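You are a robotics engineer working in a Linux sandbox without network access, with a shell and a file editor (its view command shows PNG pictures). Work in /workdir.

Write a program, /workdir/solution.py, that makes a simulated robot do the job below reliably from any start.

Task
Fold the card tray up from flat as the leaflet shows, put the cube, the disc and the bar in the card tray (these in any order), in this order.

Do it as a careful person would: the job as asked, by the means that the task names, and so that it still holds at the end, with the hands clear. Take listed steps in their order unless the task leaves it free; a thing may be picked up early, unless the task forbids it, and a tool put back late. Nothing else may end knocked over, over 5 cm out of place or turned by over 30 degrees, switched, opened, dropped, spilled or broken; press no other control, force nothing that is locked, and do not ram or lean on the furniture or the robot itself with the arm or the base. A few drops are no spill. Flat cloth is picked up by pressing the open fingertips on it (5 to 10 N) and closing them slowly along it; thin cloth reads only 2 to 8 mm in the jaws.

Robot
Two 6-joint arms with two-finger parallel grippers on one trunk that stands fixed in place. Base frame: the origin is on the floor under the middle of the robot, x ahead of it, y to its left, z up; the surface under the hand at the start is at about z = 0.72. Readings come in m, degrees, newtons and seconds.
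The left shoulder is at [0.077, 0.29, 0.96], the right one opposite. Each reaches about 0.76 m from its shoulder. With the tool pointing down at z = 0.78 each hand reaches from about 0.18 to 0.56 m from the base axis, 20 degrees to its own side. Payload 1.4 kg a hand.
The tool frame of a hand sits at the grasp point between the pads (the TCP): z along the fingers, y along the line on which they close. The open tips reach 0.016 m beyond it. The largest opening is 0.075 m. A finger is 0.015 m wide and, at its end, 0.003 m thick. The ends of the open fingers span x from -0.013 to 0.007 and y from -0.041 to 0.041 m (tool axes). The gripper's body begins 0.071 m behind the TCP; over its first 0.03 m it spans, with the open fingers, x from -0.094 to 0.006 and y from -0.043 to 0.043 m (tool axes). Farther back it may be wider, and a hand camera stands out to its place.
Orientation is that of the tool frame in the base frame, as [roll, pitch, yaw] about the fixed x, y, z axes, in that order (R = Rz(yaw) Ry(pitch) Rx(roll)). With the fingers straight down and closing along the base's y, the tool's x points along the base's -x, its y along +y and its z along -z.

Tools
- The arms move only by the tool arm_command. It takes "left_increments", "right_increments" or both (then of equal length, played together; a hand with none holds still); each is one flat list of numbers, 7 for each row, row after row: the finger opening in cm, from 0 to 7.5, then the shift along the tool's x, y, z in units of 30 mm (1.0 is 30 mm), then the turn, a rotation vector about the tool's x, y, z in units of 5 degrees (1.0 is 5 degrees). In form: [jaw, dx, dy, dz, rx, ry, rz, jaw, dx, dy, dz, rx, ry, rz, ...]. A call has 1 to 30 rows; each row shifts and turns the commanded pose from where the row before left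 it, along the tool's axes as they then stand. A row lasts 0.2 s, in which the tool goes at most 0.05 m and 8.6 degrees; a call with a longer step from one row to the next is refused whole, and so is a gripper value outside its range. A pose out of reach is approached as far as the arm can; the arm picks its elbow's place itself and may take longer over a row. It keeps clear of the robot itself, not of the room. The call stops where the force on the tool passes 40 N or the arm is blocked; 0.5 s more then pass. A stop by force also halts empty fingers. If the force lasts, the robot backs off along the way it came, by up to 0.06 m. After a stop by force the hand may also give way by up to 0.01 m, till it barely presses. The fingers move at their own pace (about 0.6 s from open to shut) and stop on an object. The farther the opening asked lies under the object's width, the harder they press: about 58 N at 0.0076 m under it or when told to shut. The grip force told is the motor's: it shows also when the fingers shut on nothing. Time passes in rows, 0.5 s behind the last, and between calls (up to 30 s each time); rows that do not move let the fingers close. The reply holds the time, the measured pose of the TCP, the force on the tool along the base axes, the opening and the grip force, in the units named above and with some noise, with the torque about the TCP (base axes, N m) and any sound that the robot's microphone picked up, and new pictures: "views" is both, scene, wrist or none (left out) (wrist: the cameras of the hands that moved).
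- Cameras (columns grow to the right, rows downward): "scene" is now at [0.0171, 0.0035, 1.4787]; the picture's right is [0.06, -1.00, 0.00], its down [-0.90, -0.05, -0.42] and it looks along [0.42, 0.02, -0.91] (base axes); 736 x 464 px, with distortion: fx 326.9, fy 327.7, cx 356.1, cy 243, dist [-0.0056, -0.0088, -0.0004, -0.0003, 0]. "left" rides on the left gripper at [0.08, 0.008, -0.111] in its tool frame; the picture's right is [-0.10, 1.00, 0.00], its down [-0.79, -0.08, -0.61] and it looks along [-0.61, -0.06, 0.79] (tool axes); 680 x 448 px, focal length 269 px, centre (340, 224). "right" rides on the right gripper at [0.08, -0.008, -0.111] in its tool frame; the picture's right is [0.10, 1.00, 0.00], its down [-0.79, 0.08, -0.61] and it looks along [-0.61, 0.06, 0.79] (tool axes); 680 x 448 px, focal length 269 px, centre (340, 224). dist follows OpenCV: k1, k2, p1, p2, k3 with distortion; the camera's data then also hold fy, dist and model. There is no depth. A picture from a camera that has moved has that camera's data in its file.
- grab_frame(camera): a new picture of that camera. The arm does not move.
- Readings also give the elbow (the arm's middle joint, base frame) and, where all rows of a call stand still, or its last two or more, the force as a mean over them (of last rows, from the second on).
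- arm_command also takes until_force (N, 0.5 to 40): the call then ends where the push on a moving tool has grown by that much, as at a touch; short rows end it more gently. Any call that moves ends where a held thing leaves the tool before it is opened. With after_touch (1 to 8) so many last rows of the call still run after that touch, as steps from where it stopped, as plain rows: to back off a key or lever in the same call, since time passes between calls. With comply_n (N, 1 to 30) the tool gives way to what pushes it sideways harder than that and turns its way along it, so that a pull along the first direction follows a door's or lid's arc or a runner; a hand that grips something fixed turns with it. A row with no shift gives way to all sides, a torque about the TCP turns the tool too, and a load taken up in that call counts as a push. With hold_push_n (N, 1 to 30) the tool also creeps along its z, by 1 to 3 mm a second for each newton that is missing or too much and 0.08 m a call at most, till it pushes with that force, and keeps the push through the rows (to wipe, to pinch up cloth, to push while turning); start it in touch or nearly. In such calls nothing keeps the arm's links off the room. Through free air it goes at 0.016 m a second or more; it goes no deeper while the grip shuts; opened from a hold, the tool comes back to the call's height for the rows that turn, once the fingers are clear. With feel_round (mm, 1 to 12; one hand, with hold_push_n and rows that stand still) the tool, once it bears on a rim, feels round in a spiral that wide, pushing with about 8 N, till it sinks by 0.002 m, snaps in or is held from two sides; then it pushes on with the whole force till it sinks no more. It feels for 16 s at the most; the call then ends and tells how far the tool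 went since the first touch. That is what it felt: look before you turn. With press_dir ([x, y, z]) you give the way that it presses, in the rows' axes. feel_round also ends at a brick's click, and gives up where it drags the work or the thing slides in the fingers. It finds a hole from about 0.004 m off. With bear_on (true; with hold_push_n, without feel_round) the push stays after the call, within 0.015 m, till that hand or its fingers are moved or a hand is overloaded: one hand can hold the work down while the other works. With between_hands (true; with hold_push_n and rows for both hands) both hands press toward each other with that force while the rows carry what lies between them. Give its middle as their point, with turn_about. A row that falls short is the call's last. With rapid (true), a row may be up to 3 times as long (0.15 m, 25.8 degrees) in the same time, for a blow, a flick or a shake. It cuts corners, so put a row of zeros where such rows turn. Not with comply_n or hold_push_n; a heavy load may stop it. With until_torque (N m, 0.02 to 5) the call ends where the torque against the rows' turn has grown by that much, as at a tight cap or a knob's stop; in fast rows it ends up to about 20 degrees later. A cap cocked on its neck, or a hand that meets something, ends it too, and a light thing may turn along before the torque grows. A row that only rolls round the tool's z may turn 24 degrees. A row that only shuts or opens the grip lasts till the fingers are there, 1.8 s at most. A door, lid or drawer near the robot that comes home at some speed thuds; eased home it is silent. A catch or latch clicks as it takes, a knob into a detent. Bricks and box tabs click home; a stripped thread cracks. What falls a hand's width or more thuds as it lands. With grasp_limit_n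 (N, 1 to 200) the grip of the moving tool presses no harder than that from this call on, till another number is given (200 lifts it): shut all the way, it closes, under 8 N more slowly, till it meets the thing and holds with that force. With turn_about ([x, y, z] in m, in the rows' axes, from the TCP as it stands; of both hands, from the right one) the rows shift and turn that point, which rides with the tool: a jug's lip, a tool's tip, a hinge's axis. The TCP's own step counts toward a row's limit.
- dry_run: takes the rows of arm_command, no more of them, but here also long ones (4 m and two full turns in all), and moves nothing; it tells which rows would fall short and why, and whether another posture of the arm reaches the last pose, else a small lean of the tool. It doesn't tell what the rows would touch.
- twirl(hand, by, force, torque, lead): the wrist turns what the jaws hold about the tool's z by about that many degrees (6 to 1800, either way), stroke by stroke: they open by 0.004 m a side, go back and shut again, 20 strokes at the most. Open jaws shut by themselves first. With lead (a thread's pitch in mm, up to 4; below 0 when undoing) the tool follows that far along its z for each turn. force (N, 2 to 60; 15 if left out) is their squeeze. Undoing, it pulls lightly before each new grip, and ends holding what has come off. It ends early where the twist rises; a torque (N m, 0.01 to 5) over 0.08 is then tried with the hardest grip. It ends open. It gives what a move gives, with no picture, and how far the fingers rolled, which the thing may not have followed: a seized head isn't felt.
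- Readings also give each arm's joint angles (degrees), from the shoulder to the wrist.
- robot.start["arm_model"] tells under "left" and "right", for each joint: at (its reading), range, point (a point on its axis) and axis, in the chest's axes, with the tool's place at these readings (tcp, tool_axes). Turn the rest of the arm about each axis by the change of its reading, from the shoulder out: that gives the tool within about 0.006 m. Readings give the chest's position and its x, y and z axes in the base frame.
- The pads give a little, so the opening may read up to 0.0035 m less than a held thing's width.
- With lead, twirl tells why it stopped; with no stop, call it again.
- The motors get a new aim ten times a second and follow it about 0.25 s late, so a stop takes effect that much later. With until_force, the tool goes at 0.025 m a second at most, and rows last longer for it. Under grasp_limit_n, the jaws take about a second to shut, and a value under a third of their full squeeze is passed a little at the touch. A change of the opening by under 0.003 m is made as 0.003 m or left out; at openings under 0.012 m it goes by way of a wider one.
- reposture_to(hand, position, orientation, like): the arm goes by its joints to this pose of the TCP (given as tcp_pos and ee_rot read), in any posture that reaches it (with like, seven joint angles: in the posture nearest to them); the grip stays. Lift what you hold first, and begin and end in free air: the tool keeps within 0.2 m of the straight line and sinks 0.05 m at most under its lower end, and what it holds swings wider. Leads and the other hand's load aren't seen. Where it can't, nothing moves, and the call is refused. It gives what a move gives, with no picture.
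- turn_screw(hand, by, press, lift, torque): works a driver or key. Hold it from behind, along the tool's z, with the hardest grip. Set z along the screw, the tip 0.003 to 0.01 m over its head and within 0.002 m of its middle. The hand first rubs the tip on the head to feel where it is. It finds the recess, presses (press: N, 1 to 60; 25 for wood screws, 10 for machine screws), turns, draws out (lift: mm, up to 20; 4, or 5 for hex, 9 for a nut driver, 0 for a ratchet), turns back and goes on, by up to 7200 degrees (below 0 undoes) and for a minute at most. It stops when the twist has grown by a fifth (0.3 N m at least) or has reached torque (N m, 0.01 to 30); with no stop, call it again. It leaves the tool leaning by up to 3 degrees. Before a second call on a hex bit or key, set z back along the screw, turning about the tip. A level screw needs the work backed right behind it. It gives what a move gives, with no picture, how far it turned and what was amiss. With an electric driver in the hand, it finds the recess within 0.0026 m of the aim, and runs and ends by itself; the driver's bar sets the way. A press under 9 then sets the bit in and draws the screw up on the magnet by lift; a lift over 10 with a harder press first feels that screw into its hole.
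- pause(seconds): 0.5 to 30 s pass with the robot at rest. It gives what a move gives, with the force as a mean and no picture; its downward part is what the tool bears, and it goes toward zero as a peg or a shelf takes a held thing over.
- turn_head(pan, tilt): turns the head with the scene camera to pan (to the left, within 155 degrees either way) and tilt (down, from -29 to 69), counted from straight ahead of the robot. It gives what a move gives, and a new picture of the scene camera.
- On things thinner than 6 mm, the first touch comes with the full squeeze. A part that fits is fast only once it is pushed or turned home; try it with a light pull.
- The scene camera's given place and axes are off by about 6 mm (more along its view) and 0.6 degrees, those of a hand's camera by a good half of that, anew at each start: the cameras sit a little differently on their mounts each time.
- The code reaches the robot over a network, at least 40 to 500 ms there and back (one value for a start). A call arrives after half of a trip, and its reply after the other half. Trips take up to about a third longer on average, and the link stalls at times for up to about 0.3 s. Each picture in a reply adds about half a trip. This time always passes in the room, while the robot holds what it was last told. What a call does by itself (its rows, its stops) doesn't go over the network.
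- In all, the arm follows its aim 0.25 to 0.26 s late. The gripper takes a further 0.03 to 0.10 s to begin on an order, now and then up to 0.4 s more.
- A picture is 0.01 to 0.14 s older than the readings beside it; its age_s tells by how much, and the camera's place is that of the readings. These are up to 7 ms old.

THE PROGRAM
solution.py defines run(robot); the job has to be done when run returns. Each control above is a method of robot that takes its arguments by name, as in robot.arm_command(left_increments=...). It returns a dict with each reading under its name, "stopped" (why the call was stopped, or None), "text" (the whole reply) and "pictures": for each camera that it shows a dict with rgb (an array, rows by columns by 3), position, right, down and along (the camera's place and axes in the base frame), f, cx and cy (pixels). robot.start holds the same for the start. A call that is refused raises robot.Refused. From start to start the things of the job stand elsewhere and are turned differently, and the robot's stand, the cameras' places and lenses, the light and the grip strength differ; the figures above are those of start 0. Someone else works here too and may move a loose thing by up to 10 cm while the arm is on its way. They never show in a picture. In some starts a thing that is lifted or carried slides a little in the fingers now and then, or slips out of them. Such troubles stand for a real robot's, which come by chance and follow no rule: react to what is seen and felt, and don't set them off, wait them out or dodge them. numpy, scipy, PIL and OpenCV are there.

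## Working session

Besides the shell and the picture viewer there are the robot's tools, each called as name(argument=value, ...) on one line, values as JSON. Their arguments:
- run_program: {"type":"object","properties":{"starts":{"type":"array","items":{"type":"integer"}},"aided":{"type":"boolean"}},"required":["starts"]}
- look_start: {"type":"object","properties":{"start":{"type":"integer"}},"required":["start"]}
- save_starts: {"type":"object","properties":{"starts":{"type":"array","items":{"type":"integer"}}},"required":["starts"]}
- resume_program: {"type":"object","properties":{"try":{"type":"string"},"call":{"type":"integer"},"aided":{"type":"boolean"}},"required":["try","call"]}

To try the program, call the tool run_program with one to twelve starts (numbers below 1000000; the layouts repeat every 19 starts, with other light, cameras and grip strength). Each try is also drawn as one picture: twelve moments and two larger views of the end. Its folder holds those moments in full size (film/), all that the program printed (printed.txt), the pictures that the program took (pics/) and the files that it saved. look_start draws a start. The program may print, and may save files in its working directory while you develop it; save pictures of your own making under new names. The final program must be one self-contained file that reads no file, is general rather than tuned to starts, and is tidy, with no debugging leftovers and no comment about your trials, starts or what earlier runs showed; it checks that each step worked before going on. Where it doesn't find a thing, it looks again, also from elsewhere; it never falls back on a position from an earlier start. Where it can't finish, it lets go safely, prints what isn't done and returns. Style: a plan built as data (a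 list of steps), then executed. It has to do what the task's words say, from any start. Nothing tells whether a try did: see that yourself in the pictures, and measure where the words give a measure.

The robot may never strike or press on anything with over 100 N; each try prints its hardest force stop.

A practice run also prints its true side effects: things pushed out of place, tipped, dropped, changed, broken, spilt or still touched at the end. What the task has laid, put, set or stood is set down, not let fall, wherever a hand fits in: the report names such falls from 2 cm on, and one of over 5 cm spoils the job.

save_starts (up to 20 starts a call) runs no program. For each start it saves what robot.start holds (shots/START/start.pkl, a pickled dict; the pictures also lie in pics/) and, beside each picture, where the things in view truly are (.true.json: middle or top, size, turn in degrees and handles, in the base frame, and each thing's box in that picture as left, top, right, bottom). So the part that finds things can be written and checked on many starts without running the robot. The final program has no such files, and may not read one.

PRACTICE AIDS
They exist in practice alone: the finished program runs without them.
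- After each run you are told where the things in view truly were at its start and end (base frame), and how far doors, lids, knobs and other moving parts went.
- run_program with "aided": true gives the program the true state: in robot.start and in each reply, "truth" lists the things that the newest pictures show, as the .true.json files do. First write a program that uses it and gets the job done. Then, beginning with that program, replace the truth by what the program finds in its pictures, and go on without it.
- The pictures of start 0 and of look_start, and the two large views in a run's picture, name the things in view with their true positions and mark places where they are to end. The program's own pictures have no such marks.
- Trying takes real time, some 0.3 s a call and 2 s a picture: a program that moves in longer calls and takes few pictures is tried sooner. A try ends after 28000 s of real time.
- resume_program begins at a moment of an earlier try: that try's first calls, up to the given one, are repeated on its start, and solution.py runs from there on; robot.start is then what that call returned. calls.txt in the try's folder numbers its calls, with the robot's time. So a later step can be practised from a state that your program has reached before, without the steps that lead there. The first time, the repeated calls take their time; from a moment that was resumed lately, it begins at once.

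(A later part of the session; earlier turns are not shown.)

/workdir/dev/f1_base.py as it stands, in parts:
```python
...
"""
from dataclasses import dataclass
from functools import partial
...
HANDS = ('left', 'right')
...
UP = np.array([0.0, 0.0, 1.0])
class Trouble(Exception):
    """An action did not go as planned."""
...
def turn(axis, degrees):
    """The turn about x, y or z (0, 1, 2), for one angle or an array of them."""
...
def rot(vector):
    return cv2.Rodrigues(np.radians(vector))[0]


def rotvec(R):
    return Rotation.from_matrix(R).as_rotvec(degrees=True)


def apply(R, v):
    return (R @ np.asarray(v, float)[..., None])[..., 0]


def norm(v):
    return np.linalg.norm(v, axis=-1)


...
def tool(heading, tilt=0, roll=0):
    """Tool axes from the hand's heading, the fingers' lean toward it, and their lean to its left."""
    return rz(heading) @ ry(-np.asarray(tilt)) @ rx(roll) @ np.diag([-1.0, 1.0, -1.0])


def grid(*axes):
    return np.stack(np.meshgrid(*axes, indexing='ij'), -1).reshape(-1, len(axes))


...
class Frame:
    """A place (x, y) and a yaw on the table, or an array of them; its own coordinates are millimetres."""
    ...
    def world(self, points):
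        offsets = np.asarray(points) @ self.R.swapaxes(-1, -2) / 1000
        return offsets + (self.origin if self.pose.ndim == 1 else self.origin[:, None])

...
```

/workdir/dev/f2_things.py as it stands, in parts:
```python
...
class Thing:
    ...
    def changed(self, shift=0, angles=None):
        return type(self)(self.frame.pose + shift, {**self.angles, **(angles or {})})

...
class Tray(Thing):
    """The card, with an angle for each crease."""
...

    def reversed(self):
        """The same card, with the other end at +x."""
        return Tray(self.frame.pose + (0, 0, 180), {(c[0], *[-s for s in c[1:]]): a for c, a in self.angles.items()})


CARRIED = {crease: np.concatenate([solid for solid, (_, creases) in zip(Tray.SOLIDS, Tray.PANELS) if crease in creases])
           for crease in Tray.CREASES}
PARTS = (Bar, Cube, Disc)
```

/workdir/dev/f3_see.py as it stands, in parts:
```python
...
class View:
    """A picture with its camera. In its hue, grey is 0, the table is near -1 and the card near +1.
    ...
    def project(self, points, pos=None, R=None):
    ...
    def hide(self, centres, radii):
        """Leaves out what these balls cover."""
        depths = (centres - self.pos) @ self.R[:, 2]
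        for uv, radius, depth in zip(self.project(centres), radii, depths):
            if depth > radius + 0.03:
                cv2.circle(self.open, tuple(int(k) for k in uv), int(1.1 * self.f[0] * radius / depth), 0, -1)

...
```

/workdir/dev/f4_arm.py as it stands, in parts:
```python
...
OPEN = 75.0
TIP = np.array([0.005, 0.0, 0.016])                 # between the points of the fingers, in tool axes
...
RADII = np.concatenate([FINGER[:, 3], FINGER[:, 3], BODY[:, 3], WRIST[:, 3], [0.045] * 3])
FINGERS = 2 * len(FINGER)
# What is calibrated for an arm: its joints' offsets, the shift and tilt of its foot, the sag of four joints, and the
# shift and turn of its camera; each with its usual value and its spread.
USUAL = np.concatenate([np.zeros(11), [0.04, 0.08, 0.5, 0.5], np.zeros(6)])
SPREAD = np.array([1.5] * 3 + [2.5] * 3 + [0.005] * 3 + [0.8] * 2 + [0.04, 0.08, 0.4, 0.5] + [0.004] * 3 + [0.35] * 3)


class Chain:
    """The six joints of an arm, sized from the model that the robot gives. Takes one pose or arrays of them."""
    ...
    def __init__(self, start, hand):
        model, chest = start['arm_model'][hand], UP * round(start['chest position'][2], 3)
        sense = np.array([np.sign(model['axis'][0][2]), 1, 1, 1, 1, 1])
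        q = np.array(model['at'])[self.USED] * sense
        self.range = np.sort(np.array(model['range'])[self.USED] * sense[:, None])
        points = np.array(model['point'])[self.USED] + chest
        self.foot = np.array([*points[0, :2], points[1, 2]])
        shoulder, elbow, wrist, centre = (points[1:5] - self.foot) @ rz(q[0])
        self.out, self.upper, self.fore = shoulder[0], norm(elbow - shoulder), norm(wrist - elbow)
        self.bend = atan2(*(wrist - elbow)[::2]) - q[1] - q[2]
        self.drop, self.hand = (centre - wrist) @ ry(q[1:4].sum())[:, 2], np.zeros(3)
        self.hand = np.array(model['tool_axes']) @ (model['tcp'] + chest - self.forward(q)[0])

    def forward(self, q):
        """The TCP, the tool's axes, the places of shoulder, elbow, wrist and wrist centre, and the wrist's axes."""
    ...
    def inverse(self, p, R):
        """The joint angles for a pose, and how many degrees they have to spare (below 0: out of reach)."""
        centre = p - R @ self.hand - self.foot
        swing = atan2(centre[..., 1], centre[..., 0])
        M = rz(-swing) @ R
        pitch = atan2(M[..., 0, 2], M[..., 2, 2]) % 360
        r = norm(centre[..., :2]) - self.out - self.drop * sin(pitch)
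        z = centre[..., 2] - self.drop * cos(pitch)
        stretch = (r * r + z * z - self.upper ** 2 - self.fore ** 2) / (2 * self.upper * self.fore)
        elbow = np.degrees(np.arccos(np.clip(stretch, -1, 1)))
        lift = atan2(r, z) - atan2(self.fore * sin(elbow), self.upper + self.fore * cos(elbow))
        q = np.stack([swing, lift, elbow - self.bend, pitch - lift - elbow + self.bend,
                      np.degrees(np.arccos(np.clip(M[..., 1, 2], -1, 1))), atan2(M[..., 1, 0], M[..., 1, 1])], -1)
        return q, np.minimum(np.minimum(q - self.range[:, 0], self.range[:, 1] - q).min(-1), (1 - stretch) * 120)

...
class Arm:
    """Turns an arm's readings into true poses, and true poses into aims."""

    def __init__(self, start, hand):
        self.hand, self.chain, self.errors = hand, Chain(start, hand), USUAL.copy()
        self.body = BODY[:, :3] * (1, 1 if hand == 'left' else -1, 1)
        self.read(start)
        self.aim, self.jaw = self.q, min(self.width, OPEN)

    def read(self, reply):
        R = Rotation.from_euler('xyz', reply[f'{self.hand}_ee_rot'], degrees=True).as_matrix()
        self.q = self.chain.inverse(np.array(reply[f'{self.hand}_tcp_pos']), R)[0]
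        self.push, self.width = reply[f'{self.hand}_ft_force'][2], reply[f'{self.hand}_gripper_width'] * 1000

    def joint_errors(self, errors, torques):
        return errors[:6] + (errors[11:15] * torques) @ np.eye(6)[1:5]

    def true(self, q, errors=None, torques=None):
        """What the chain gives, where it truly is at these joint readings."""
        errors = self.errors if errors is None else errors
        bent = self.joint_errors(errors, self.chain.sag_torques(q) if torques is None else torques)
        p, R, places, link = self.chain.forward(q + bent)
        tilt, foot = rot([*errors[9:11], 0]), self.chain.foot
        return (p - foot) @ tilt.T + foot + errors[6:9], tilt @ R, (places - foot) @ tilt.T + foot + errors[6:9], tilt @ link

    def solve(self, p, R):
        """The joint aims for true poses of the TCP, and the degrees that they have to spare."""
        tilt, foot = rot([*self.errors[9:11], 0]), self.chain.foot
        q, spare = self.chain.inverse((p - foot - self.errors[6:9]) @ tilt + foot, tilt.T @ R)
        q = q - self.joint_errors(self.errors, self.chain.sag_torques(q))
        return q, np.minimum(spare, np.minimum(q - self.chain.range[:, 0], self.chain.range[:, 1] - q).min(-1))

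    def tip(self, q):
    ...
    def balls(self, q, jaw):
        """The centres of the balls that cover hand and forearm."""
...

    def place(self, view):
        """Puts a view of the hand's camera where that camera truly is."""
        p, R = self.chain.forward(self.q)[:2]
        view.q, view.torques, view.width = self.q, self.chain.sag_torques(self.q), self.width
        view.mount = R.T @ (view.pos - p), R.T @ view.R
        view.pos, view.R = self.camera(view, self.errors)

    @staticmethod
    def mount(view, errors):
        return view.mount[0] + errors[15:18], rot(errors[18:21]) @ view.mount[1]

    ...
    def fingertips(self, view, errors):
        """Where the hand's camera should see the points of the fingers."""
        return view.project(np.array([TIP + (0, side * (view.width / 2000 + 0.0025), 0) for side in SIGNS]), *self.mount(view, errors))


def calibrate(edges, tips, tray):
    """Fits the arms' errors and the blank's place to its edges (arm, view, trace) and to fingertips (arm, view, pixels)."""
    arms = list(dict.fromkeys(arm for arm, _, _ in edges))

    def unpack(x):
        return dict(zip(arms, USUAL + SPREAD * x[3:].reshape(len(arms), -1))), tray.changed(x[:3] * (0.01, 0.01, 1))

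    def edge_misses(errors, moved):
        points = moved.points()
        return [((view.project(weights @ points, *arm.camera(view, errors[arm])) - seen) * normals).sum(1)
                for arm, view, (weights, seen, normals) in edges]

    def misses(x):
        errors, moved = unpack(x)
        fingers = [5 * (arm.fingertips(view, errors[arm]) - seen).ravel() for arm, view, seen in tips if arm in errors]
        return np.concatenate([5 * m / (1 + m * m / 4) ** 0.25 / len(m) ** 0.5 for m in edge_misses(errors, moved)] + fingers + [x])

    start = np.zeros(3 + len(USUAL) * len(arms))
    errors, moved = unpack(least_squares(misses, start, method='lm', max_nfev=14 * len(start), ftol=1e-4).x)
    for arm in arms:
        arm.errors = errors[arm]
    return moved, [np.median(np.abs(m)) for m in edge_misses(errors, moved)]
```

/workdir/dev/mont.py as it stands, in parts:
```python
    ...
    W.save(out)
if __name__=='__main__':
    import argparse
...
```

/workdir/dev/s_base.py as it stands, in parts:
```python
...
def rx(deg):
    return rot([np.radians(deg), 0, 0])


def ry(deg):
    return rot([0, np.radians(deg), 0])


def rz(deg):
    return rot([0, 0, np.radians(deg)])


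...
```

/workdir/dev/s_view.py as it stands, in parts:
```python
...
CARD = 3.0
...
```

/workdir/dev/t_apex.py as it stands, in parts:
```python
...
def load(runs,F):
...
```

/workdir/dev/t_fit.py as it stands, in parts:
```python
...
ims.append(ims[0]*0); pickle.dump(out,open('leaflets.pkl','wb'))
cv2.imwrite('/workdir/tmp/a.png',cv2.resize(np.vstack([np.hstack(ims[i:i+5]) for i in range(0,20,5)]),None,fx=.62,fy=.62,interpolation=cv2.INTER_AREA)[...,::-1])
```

```bash
cd /workdir/dev; python - <<'E'
import re
s=open('f4_arm.py').read()
s=s.replace('''# What is calibrated for an arm: its joints' offsets, the shift and tilt of its foot, the sag of four joints, and the
# shift and turn of its camera; each with its usual value and its spread.
USUAL = np.concatenate([np.zeros(11), [0.04, 0.08, 0.5, 0.5], np.zeros(6)])
SPREAD = np.array([1.5] * 3 + [2.5] * 3 + [0.005] * 3 + [0.8] * 2 + [0.04, 0.08, 0.4, 0.5] + [0.004] * 3 + [0.35] * 3)
''','''SWING = {'left': (-90, 4), 'right': (-45, 90)}      # the arms stay in front of the robot
PARKED = {'left': np.array([-10.0, -22, 122, 68, 90, 0]), 'right': np.array([-25.0, -22, 122, 68, 90, 0])}
''')
s=s.replace('''        points = np.array(model['point'])[self.USED] + chest
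''','''        self.range[0] = SWING[hand]
        points = np.array(model['point'])[self.USED] + chest
''')
s=s.replace('''    """Turns an arm's readings into true poses, and true poses into aims."""

    def __init__(self, start, hand):
        self.hand, self.chain, self.errors = hand, Chain(start, hand), USUAL.copy()
''','''    """Turns an arm's readings into true poses, and true poses into aims.

    Its errors are the joints' offsets, the shift and tilt of its foot, the sag of four joints, and the shift and turn of
    its camera.
    """
    USUAL = np.concatenate([np.zeros(11), [0.04, 0.08, 0.5, 0.5], np.zeros(6)])
    SPREAD = np.array([1.5] * 3 + [2.5] * 3 + [0.005] * 3 + [0.8] * 2 + [0.04, 0.08, 0.4, 0.5] + [0.004] * 3 + [0.35] * 3)

    def __init__(self, start, hand):
        self.hand, self.chain, self.errors = hand, Chain(start, hand), self.USUAL
''')
s=s.replace('''        self.aim, self.jaw = self.q, min(self.width, OPEN)
''','''        self.aim, self.jaw, self.tally = self.q, min(self.width, OPEN), np.zeros(101)
        self.lens = self.view(start['pictures'][hand]).mount
''')
s=s.replace('''    def place(self, view):
        """Puts a view of the hand's camera where that camera truly is."""
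        p, R = self.chain.forward(self.q)[:2]
''','''    def view(self, picture):
        """A view of the hand's camera, from where that camera truly is."""
        view, (p, R) = View(picture, self.tally), self.chain.forward(self.q)[:2]
''')
s=s.replace('''        view.pos, view.R = self.camera(view, self.errors)

''','''        view.pos, view.R = self.camera(view, self.errors)
        return view

''')
i=s.index('def calibrate')
s=s[:i]+'''class Head:
    """The scene camera. Its errors are a shift and a turn."""
    USUAL, SPREAD = np.zeros(6), np.array([0.005, 0.005, 0.008, 0.5, 0.5, 0.5])

    def __init__(self):
        self.errors, self.tally = self.USUAL, np.zeros(101)

    def view(self, picture):
        view = View(picture, self.tally)
        view.mount = view.pos, view.R
        view.pos, view.R = self.camera(view, self.errors)
        return view

    @staticmethod
    def camera(view, errors):
        return view.mount[0] + errors[:3], rot(errors[3:]) @ view.mount[1]


def calibrate(edges, tips, tray):
    """Fits the errors of arms and head, and the blank's place, to edges (carrier, view, trace) and fingertips (arm, view, pixels).

    Gives the blank and how many pixels the edges of each view still miss it by.
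    """
    carriers = list(dict.fromkeys(carrier for carrier, _, _ in edges))
    ends = np.cumsum([3] + [len(carrier.USUAL) for carrier in carriers])

    def unpack(x):
        shift, *parts = np.split(x, ends[:-1])
        return {c: c.USUAL + c.SPREAD * part for c, part in zip(carriers, parts)}, tray.changed(shift * (0.02, 0.02, 2))

    def edge_misses(errors, moved):
        points = moved.points()
        return [((view.project(weights @ points, *carrier.camera(view, errors[carrier])) - seen) * normals).sum(1)
                for carrier, view, (weights, seen, normals, _) in edges]

    def misses(x):
        errors, moved = unpack(x)
        fingers = [5 * (arm.fingertips(view, errors[arm]) - seen).ravel() for arm, view, seen in tips if arm in errors]
        return np.concatenate([5 * m / (1 + m * m / 4) ** 0.25 / len(m) ** 0.5 for m in edge_misses(errors, moved)] + fingers + [x])

    errors, moved = unpack(least_squares(misses, np.zeros(ends[-1]), method='lm', max_nfev=14 * ends[-1], ftol=1e-4).x)
    for carrier in carriers:
        carrier.errors = errors[carrier]
    return moved, np.array([np.median(np.abs(m)) for m in edge_misses(errors, moved)])


'''
open('f4_arm.py','w').write(s)
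s=open('f2_things.py').read()
i=s.index('    def reversed'); j=s.index('\nCARRIED = ')
s=s[:i].rstrip()+'\n\n'+s[j:]
open('f2_things.py','w').write(s)
E
cat > f5_move.py <<'E'
# ---------------------------------------------------------------------------------------------------- moving

FIRM = 200                                          # the grip without a limit
STIFFNESS = 2.2                                     # N for each mm that a hand is aimed below what it bears on


@dataclass
class Stop:
    """A waypoint in a thing's frame."""
    place: tuple                # of the point between the fingertips
    R: np.ndarray               # the tool's axes
    gap: float                  # the opening, in mm
    finger: int = 0             # with 1 or -1, place is that of the fingertip on this side
    pace: float = 22            # mm for each row on the way here; a degree counts as 3 mm
    rest: int = 0               # rows that stand still here
    grip: float = 0             # the fingers shut with this force; gap is then only what is expected
    press: float = 0            # the hand bears down with this force
    wait: float = 0             # seconds to stay here

    def tcp(self):
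        return self.place - self.R @ (TIP * 1000 + (0, self.finger * (self.gap / 2 + 1), 0))


def placed(stops, frame):
    """The TCP's places and axes in the world at these stops; for an array of frames, a row of them for each."""
    return frame.world([stop.tcp() for stop in stops]), frame.R[..., None, :, :] @ np.array([stop.R for stop in stops])


class Hands:
    """Moves the arms, one at a time, and takes pictures."""

    def __init__(self, robot):
        self.robot, self.clicks = robot, 0
        self.arms = [Arm(robot.start, hand) for hand in HANDS]
        self.cameras = {'scene': Head(), **dict(zip(HANDS, self.arms))}

    def other(self, arm):
        return self.arms[arm is self.arms[0]]

    def call(self, control, **arguments):
        try:
            reply = getattr(self.robot, control)(**arguments)
        except self.robot.Refused as refusal:
            raise Trouble(str(refusal))
        if 'left_tcp_pos' in reply:
            for arm in self.arms:
                arm.read(reply)
        self.clicks += reply['text'].count('click')
        return reply

    def view(self, camera):
        """A new picture, without what the arms hide."""
        view = self.cameras[camera].view(self.call('grab_frame', camera=camera)['pictures'][camera])
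        for arm in self.arms:
            view.hide(arm.balls(arm.q, arm.width), RADII + 0.003)
        return view

    def play(self, arm, rows, limit=FIRM):
        """Plays rows of six joint aims and an opening."""
        for chunk in np.split(rows, range(30, len(rows), 30)):
            p, R = arm.chain.forward(np.vstack([arm.aim, chunk[:, :6]]))[:2]
            back = R[:-1].swapaxes(1, 2)
            steps = np.column_stack([chunk[:, 6] / 10, apply(back, np.diff(p, axis=0)) / 0.03, rotvec(back @ R[1:]) / 5])
            reply = self.call('arm_command', grasp_limit_n=limit, **{f'{arm.hand}_increments': steps.round(6).ravel().tolist()})
            arm.aim, arm.jaw = chunk[-1, :6], chunk[-1, 6]
            if reply['stopped'] or 'out of reach' in reply['text']:
                for halted in self.arms if reply['stopped'] else [arm]:
                    halted.aim = halted.q
                raise Trouble(f'the {arm.hand} arm was held up: {reply["stopped"] or "out of reach"}')

    def line(self, arm, start, p, R, stop):
        """The rows from a joint aim straight to a pose of the TCP."""
        p0, R0 = arm.true(start)[:2]
        turning = rotvec(R @ R0.T)
        count = int(1 + max(1000 * norm(p - p0), 3 * norm(turning)) / stop.pace)
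        share = np.minimum(np.arange(1, count + stop.rest + 1) / count, 1)[:, None]
        q, spare = arm.solve(p0 + share * (p - p0), Rotation.from_rotvec(share * turning, degrees=True).as_matrix() @ R0)
        if spare.min() < -3:
            raise Trouble(f'the {arm.hand} hand cannot reach')
        return np.column_stack([q, np.full(len(q), 0 if stop.grip else stop.gap)])

    def follow(self, arm, frame, stops):
        """Goes from stop to stop in straight lines, in as few calls as their grips, presses and waits allow."""
        rows, sink = [], 0.0
        for stop, following, p, R in zip(stops, stops[1:] + [None], *placed(stops, frame)):
            rows.append(self.line(arm, rows[-1][-1, :6] if rows else arm.aim, p - UP * sink * (stop.press > 0), R, stop))
            if following is None or stop.press or stop.wait or (stop.grip or FIRM) != (following.grip or FIRM):
                self.play(arm, np.concatenate(rows), stop.grip or FIRM)
                rows = []
            for _ in range(5 if stop.press else 0):
                if abs(stop.press - arm.push) > 3:
                    sink += np.clip((stop.press - arm.push) / STIFFNESS, -5, 5) / 1000
                    self.play(arm, self.line(arm, arm.aim, p - UP * sink, R, replace(stop, rest=0)), stop.grip or FIRM)
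            if stop.wait:
                self.call('pause', seconds=stop.wait)

    def travel(self, arm, goal, jaw, boxes, limit=FIRM, extra=0):
        """Goes by the joints to an aim, by way of another where something is in the way; keeps extra mm more of room."""
        other = self.other(arm)
        room = partial(arm.room, jaw=max(jaw, arm.width), boxes=boxes, others=other.balls(other.q, other.width))
        share = np.linspace(0, 1, 16)[:, None]
        wanted = np.minimum(15 + extra, np.concatenate([room(arm.aim) - 2 + 40 * share, room(goal) - 2 + 40 * share[::-1]])[:, 0])
        detours = np.random.default_rng(0).normal(size=(400, 6)) * np.linspace(0, 1, 400)[:, None] * (30, 30, 30, 30, 15, 40)
        for via in (arm.aim + goal) / 2 + detours:
            way = np.concatenate([arm.aim + share * (via - arm.aim), via + share * (goal - via)])
            if arm.spare(via) > min(3, arm.spare(arm.aim)) and np.all(room(way) >= wanted):
                break
        else:
            raise Trouble(f'the {arm.hand} arm finds no free way')
        p, R = arm.chain.forward(way)[:2]
        lengths = np.maximum(norm(np.diff(p, axis=0)) / 0.035, norm(rotvec(R[:-1].swapaxes(1, 2) @ R[1:])) / 7.5)
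        marks = np.cumsum(np.r_[0, lengths + 1e-9])
        steps = np.r_[np.linspace(0, marks[-1], int(marks[-1]) + 2)[1:], marks[-1], marks[-1]]
        self.play(arm, np.column_stack([*[np.interp(steps, marks, joint) for joint in way.T], np.full(len(steps), jaw)]), limit)
        if norm(arm.true(arm.q)[0] - arm.true(goal)[0]) > 0.025:
            arm.aim = arm.q
            raise Trouble(f'the {arm.hand} arm did not get there')


E
python - <<'E'
s=open('/workdir/dev/f1_base.py').read()
s=s.replace('from dataclasses import dataclass','from dataclasses import dataclass, replace')
open('/workdir/dev/f1_base.py','w').write(s)
s=open('/workdir/dev/f4_arm.py').read()
s=s.replace('''        return q, np.minimum(spare, np.minimum(q - self.chain.range[:, 0], self.chain.range[:, 1] - q).min(-1))
''','''        return q, np.minimum(spare, self.spare(q))

    def spare(self, q):
        return np.minimum(q - self.chain.range[:, 0], self.chain.range[:, 1] - q).min(-1)
''')
s=s.replace('''        """The joint angles for a pose, and how many degrees they have to spare (below 0: out of reach)."""''','''        """The joint angles for a pose, and a measure of the reach that is left (below 0: out of reach)."""''')
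s=s.replace('''        return q, np.minimum(np.minimum(q - self.range[:, 0], self.range[:, 1] - q).min(-1), (1 - stretch) * 120)''','''        return q, (1 - stretch) * 120''')
open('/workdir/dev/f4_arm.py','w').write(s)
E
```

```text
(no output)
```

```bash
cd /workdir/dev; python - <<'E'
s=open('f5_move.py').read()
s=s.replace('''        """The rows from a joint aim straight to a pose of the TCP."""
        p0, R0 = arm.true(start)[:2]
''','''        """The rows from an earlier row straight to a pose of the TCP."""
        (p0, R0), jaw = arm.true(start[:6])[:2], start[6] or stop.gap
''')
s=s.replace('''        return np.column_stack([q, np.full(len(q), 0 if stop.grip else stop.gap)])
''','''        return np.hstack([q, (jaw + share * (stop.gap - jaw)) * (not stop.grip)])
''')
s=s.replace("rows[-1][-1, :6] if rows else arm.aim, p","rows[-1][-1] if rows else [*arm.aim, arm.jaw], p")
s=s.replace("self.line(arm, arm.aim, p - UP * sink, R, replace(stop, rest=0))","self.line(arm, [*arm.aim, arm.jaw], p - UP * sink, R, replace(stop, rest=0))")
s=s.replace("arm.true(start[:6])","arm.true(np.array(start[:6]))")
s=s.replace('''

def placed(''','''
    def moved(self, shift, R):
        return replace(self, place=R @ self.place + shift, R=R @ self.R)


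def placed(''')
open('f5_move.py','w').write(s)
E
cat > f6_folds.py <<'E'
# ---------------------------------------------------------------------------------------------------- the folds
# Each fold is a list of stops in the tray's frame; those at an end are written for the end at +x.
# A crease springs back to about 0.6 of the angle that it is held at, so each is taken well past square.

def on_wall(side, x, radius, angle):
    return np.array([x, side * (SIDE + radius * cos(angle)), CARD / 2 + radius * sin(angle)])


def along_wall(side, angle, axes):
    """The tool's axes with the fingers parallel to a long wall at this angle."""
    return rx(side * (angle - 90)) @ axes


def pinch_stops(side, x, y, axes):
    """Makes stops for the inner fingertip at a place on the base, with the hand rolled inward."""
    inner = -side * int(np.sign(axes[1, 1]))
    return lambda z, roll, gap, **more: Stop((x, side * y, z), rx(side * roll) @ axes, gap, inner, **more)


def pry(side, angle, x, axes):
    """Pins the base with one fingertip, pinches the wall's edge with the other and rolls the hand."""
    at, last = pinch_stops(side, x, SIDE + WALL * cos(angle) - 69, axes), 14 if angle < 5 else 34
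    return [at(85, -3, 74), at(9, -3, 74, pace=14, rest=1), at(-3, -3, 74, pace=3, press=27),
            at(-3, -3, 68, grip=14, rest=6, press=27),
            *[at(-3, roll, 68 - roll / 6, grip=14, pace=7, press=25, wait=15 * (roll == last)) for roll in range(4, last + 1, 10)],
            at(1, last, 74, rest=3), at(15, last, 74), at(85, 0, 74)]


def erect(side, angle, x, axes):
    """Slides a finger under the pried wall, grips its faces and turns it over."""
    first, outer = np.clip(angle + 35, 59, 85), side * int(np.sign(axes[1, 1]))
    under = np.maximum(on_wall(side, x, 25, angle) + (0, side * 21 * sin(first), 1.5 - 21 * cos(first)), (-np.inf, -np.inf, 3))
    beside, R = under + (0, side * 10, 0), along_wall(side, first, axes)

    def at(radius, angle, gap=CARD, **more):
        return Stop(on_wall(side, x, radius, angle), along_wall(side, angle, axes), gap, **more)

    return [Stop(beside - 95 * R[:, 2], R, 40, outer), Stop(beside, R, 40, outer, pace=12), Stop(under, R, 20, outer, pace=4, rest=1),
            at(25, first, grip=FIRM, pace=4, rest=3),
            *[at(26, a, grip=FIRM, pace=15, wait=15 * (a == 122)) for a in (90, 106, 122, 98, 74)],
            at(26, 74, 40, rest=3), at(90, 74, 40)]


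def crease(side, angle, x, axes):
    """Pins the base with one fingertip and closes the other on the standing wall until it lies far over."""
    y, roll, top = max(SIDE + WALL * cos(angle) - 67, 10), 24, 148
    at, last = pinch_stops(side, x, y, axes), (SIDE - y) * sin(top) / sin(top - roll)
    closing = [(8, 62), (16, 54), (roll, 46), (roll, (46 + last) / 2), (roll, last)]
    return [at(85, 0, 74), at(9, 0, 74, pace=14, rest=1), at(-3, 0, 74, pace=3, press=22),
            *[at(-3, r, gap, pace=9, rest=1, press=24, wait=30 * (gap == last)) for r, gap in closing],
            at(-3, roll, 50, pace=5, press=18), at(0, 0, 74, pace=12), at(85, 0, 74)]


def take_wall(side, angle, x, axes):
    """The stops above a standing wall, around it and gripping it."""
    around = Stop(on_wall(side, x, 26, angle), along_wall(side, angle, axes), 36, pace=12, rest=1)
    return replace(around, place=on_wall(side, x, 95, angle), pace=22, rest=0), around, replace(around, gap=CARD, grip=FIRM, rest=4)


def pitch(side, angle, x, axes):
    """Stands the tray on its end panel, which bends that panel's crease, and sets it down again."""
    (above, around, gripping), hinge = take_wall(side, angle, x, axes), np.array([END_CREASES['outer'], 0, 0])
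    tipped = [replace(gripping.moved(hinge - ry(b) @ hinge + UP * b / 40, ry(b)), rest=b in (0, 68)) for b in (17, 34, 51, 68, 51, 34, 17, 0)]
    return [above, around, gripping, *tipped, replace(around, rest=3), above]


def swing_ear(side, wall, angle, heading, tilt):
    """Grips an ear lightly and swings it in about its crease."""
    radius = 44 if heading else 38

    def at(angle, gap=CARD, z=28, lean=88, **more):
        upright = rx(side * (lean - 90))
        place = upright @ (radius * cos(angle), -side * radius * sin(angle), z) + (EAR, side * SIDE, CARD / 2)
        return Stop(place, upright @ tool(heading - side * max(angle, 8), tilt), gap, **more)

    return [at(angle, 36, 100, wall), at(angle, 36, lean=wall, pace=12, rest=1), at(max(angle, 8), grip=12, pace=5, rest=4),
            *[at(a, grip=12, pace=19, wait=30 * (a == 152)) for a in (*range(32, 153, 24), 132, 112, 90) if a > angle],
            at(90, 30, rest=3), at(90, 30, 100)]


def roll_over(angles, heading, tilt):
    """Raises the end panel with the leading finger, rolls it over the ears and pinches its tabs into their slots."""
    lead, outer = int(sin(heading)), angles[0]

    def at(x, z, roll, gap, **more):
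        return Stop((x, -5 * lead, z), ry(roll) @ tool(heading, tilt), gap, lead, **more)

    def astride(z, gap, **more):
        return Stop((95, -5 * lead, z), tool(heading, tilt), gap, **more)

    if sum(angles[1:]) < 45:
        behind = 116 + 112 * cos(outer)
        stops = [at(behind, 130, 20, 12), at(behind, 111 * sin(outer) - 30, 20, 12, pace=15)]
        stops += [at(102 + 109 * cos(a), 111 * sin(a) - np.interp(a, (30, 90), (30, 20)), 20, 12, pace=9) for a in np.linspace(outer, 90, 5)]
        stops += [at(92, 91, 20, 40, pace=6), at(83, 89, 20, 40, pace=5), at(75, 84, 20, 40, pace=5), at(69, 77, 20, 40, pace=5),
                  at(66, 68, 20, 46, pace=5)]
    else:
        over = 68 + 53 * cos(outer)
        stops = [at(over, 130, 20, 48), at(over, 53 * sin(outer) + 16, 20, 48, pace=8)]
    stops += [at(65, 59, 20, 48, pace=5), at(64, 50, 15, 47, pace=7), at(66, 41, 10, 44, pace=7), at(68, 24, 4, 38, pace=5),
              at(68, 9, 0, 34, pace=5, rest=1), astride(13, 9, grip=35, pace=2.2, rest=3, wait=10)]
    stops += [astride(16, 14, rest=4), astride(16, 10, grip=3, rest=6), astride(5, 9, grip=3, pace=1.2, rest=1)] * 2
    return stops + [astride(10, 35, rest=4), astride(85, 35), *lock(heading, tilt)[1:]]


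def lock(heading, tilt, x=93):
    """Presses on the rolled end until its tabs click home."""
    at = partial(Stop, R=tool(heading, tilt), gap=0, grip=FIRM)
    y = -3 * sin(heading)
    return [at((x, y, 100)), at((x, y, 72), rest=4), at((x, y, 44), pace=4, rest=2), at((x, y, 100))]


def hold(x, heading, tilt):
    """Holds the tray down with open fingers."""
    at = partial(Stop, R=tool(heading, tilt), gap=40)
    return [at((x, 0, 130)), at((x, 0, 12), pace=15, rest=1), at((x, 0, -3), pace=3, press=22)]


@dataclass
class Work:
    """A piece of work on the tray, with the ways to do it in the order of preference."""
    folds: list                 # lists of stops for the working hand
    result: dict                # the angles that it should leave
    holds: tuple = ((),)        # lists of stops for the other hand, if that has to hold the tray


def at_end(end, ways):
    return [[stop.moved(0, rz(90 - 90 * end)) for stop in stops] for stops in ways]


def stances(tilts, xs=(0, 30, -30, 60, -60)):
    return [(x, tool(heading, tilt)) for tilt, x, heading in product(tilts, xs, (180, 0))]


def wall_work(tray, side):
    angle = tray.angles['wall', side]
    fold, result = (pry, 12) if angle < 5 else (pry, 28) if angle < 22 else (erect, 68) if angle < 57 else (crease, 87)
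    return Work([fold(side, angle, *stance) for stance in stances((5, 13, 21, 29))], {('wall', side): result})


def ear_work(tray, end, side):
    ear = ('ear', end, side)
    folds = [swing_ear(side * end, tray.angles['wall', side], min(tray.angles[ear], 60), heading, tilt)
             for tilt, heading in product((10, 18, 26), (180, 0))]
    holds = [hold(-132, heading, tilt) for tilt, heading in product((24, 34), (40, -40, 10, -10, 70, -70))]
    return Work(at_end(end, folds), {ear: 90}, at_end(end, holds))


def pitch_work(tray, end):
    folds = [pitch(side * end, tray.angles['wall', side], x, tool(heading, lean * cos(heading)))
             for lean, x, side, heading in product((20, 32, 44), (60, 40), SIGNS, (180, 0))]
    return Work(at_end(end, folds), {('outer', end): 31})


def end_work(tray, end):
    creases = [(name, end) for name in END_CREASES]
    folds = [roll_over([tray.angles[c] for c in creases], heading, tilt) for tilt, heading in product((12, 20, 28), (90, -90))]
    holds = [hold(-55, heading, tilt) for tilt, heading in product((29, 22), (20, -20, 0, 40, -40))]
    return Work(at_end(end, folds), dict.fromkeys(creases, 90), at_end(end, holds))


E
cat > t_map.py <<'E'
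import pickle,time,json,sys
for f in ('f1_base','f2_things','f3_see','f4_arm','f5_move','f6_folds'): exec(open(f+'.py').read())
np.set_printoptions(precision=1,suppress=True,linewidth=200)
s=pickle.load(open(f'/workdir/shots/10/start.pkl','rb')); arms=[Arm(s,h) for h in HANDS]
def choose(work, poses, boxes, least):
    frames=Frame(poses); cache={}
    def trial(arm,stops):
        key=arm.hand,id(stops)
        if key not in cache:
            q,spare=arm.solve(*placed(stops,frames)); ok=spare.min(1)>least
            ok[ok]=arm.room(q[ok],np.array([s.gap for s in stops]),boxes).min(1)>least
            cache[key]=q,ok
        return cache[key]
    choice=np.full((len(poses),3),-1)
    for (i,fold),(k,arm),(j,held) in product(enumerate(work.folds),enumerate(arms),enumerate(work.holds)):
        q,ok=trial(arm,fold); ok=ok&(choice[:,0]<0)
        if held and ok.any():
            qh,okh=trial(arms[1-k],held); ok&=okh
            ok[ok]=arm.room(q[ok],np.array([s.gap for s in fold]),[],arms[1-k].balls(qh[ok,-1:],40)).min(1)>0
        choice[ok]=i,k,j
    return choice
if __name__=='__main__':
    xs,ys,yaws=np.arange(.30,.52,.02),np.arange(-.24,.09,.02),np.arange(-180,0,10)
    poses=grid(yaws,xs,ys)[:,[1,2,0]]
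    T=Tray((0,0,0)).changed(0,{('wall',1):87,('wall',-1):87,('outer',1):31,('outer',-1):31})
    F=Tray((0,0,0))
    works={f'ear{e}{sd}':ear_work(T,e,sd) for e in SIGNS for sd in SIGNS}
    works.update({f'pitch{e}':pitch_work(T,e) for e in SIGNS}); works.update({f'end{e}':end_work(T,e) for e in SIGNS})
    for a in (0,12,28,68):
        for sd in SIGNS: works[f'wall{sd}_{a}']=wall_work(F.changed(0,{('wall',sd):a}),sd)
    R={}
    for k,w in works.items():
        t=time.time(); R[k]=choose(w,poses,[],6); print(k,round(time.time()-t,1),(R[k][:,0]>=0).mean().round(2),end='; ')
    rows=[]
    for k,c in R.items():
        c=c.reshape(len(yaws),len(xs),len(ys),3); n=len(works[k].folds)
        im=np.zeros(c.shape,np.uint8); v=255-160*c[...,0]/n
        im[...,0]=np.where(c[...,1]==0,v,0); im[...,1]=np.where(c[...,1]==1,v,0)
        rows.append(np.hstack([np.pad(i[::-1,::-1],((1,0),(1,0),(0,0)),constant_values=120) for i in im]))
    im=cv2.resize(np.vstack(rows),None,fx=4,fy=4,interpolation=cv2.INTER_NEAREST)
    im=np.pad(im,((16,0),(90,0),(0,0)))
    for i,k in enumerate(R): cv2.putText(im,k,(0,45+48*i),0,.5,(255,255,255))
    for i,k in enumerate(yaws): cv2.putText(im,str(k),(100+72*i,12),0,.45,(255,255,255))
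    cv2.imwrite('/workdir/tmp/a.png',im[...,::-1])
E
python t_map.py
```

```text
ear11 1.9 0.25; ear1-1 2.0 0.35; ear-11 1.4 0.12; ear-1-1 1.9 0.24; pitch1 2.8 0.53; pitch-1 2.6 0.47; end1 4.0 0.3; end-1 3.9 0.26; wall1_0 4.8 0.96; wall-1_0 6.0 0.98; wall1_12 5.5 0.96; wall-1_12 5.5 0.96; wall1_28 3.8 0.71; wall-1_28 4.5 0.77; wall1_68 6.3 0.99; wall-1_68 6.0 0.98; 
```

View /workdir/tmp/a.png

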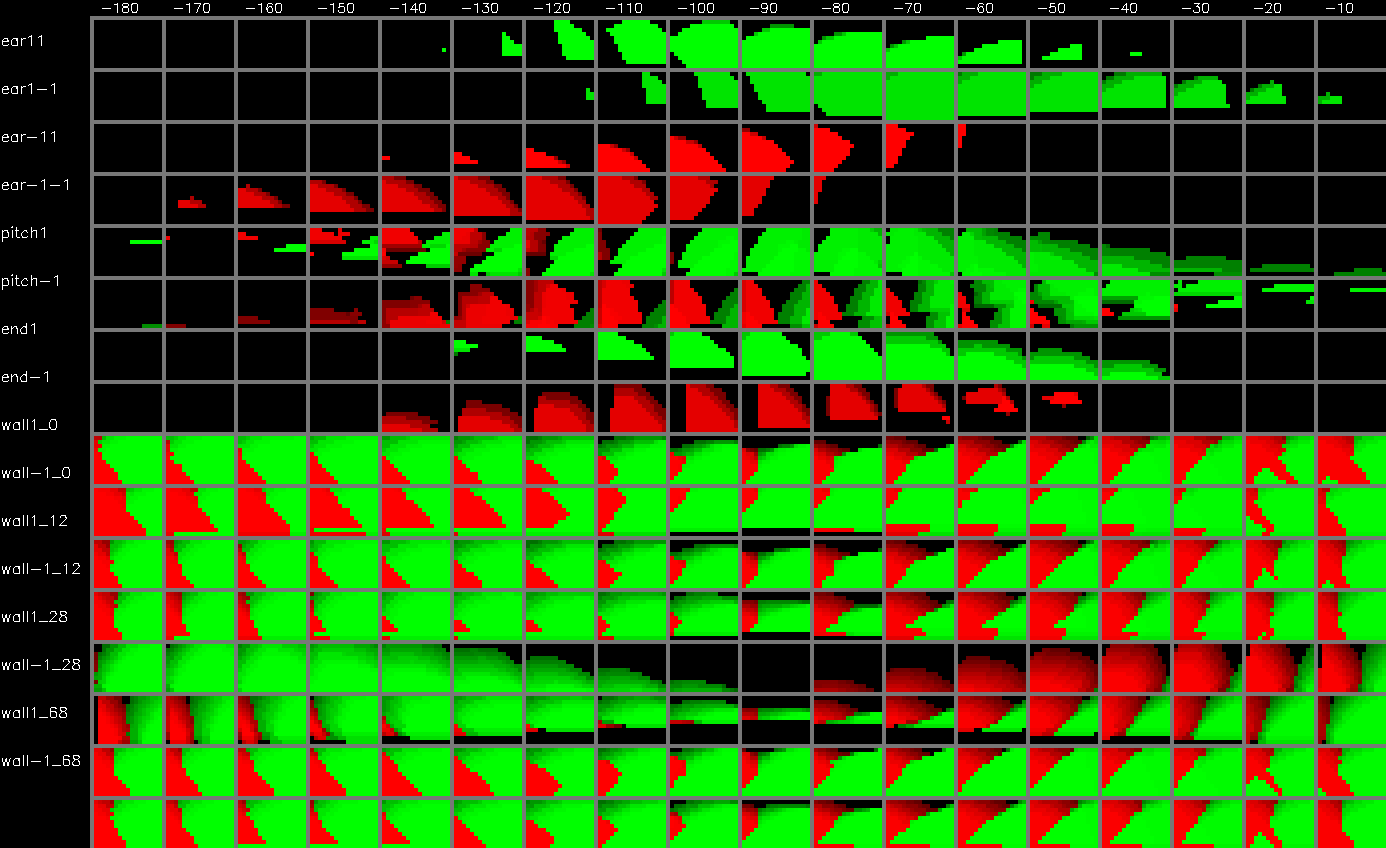

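```bash
cd /workdir/dev; cat > /tmp/t.py <<'E'
import pickle,json
for f in ('f1_base','f2_things','f3_see','f4_arm'): exec(open(f+'.py').read())
np.set_printoptions(precision=2,suppress=True,linewidth=200)
rows=[]
for n in range(10):
    L=pickle.load(open(f'/workdir/runs/056_start{n}/log.pkl','rb')); d=L[-1][2]
    v=View(d['pictures']['scene'],np.zeros(101)); row=[]; tl=np.median(v.light[v.hue<-.6]); out=[]
    for name in ('cube','disc','bar'):
        t=[t for t in d['truth']+L[0][2]['truth'] if t['name']==name]
        if not t: row.append(np.zeros((40,80,3),np.uint8)); continue
        u,w=v.project(np.array(t[0]['centre'])).round().astype(int)
        rgb=d['pictures']['scene']['rgb'][w-20:w+20,u-20:u+20]; h=v.hue[w-20:w+20,u-20:u+20]
        row.append(np.hstack([np.clip(rgb*1.5,0,255).astype(np.uint8),np.dstack([np.clip(h*110+128,0,255).astype(np.uint8)]*3)]))
        out+=[v.light[w-2:w+1,u-1:u+2].mean()/tl, v.hue[w-2:w+1,u-1:u+2].mean()]
    print(n,round(tl),np.array(out))
    rows.append(np.hstack(row))
cv2.imwrite('/workdir/tmp/a.png',cv2.resize(np.hstack([np.vstack(rows[:5]),np.vstack(rows[5:])]),None,fx=3,fy=3,interpolation=cv2.INTER_NEAREST)[...,::-1])
E
python /tmp/t.py
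```

```text
0 76 [ 0.48 -0.27  1.56 -0.07  1.34 -0.14]
1 71 [ 0.41 -0.59  1.51 -0.08  0.88 -0.43]
2 73 [ 0.52 -0.1   1.34 -0.02  1.28 -0.17]
3 77 [ 0.51 -0.24  1.35 -0.02  1.12 -0.51]
4 74 [ 0.5  -0.1   1.66  0.02  1.38  0.03]
5 69 [ 0.53 -0.38  1.61 -0.    1.43  0.02]
6 67 [ 0.68 -0.59  1.46 -0.02  0.96 -0.34]
7 71 [ 0.44 -0.19  1.55 -0.07  1.16 -0.42]
8 58 [ 0.48 -0.18  1.35 -0.01  1.16 -0.05]
9 83 [ 0.7  -0.42  2.2  -0.01  1.24 -0.02]
```

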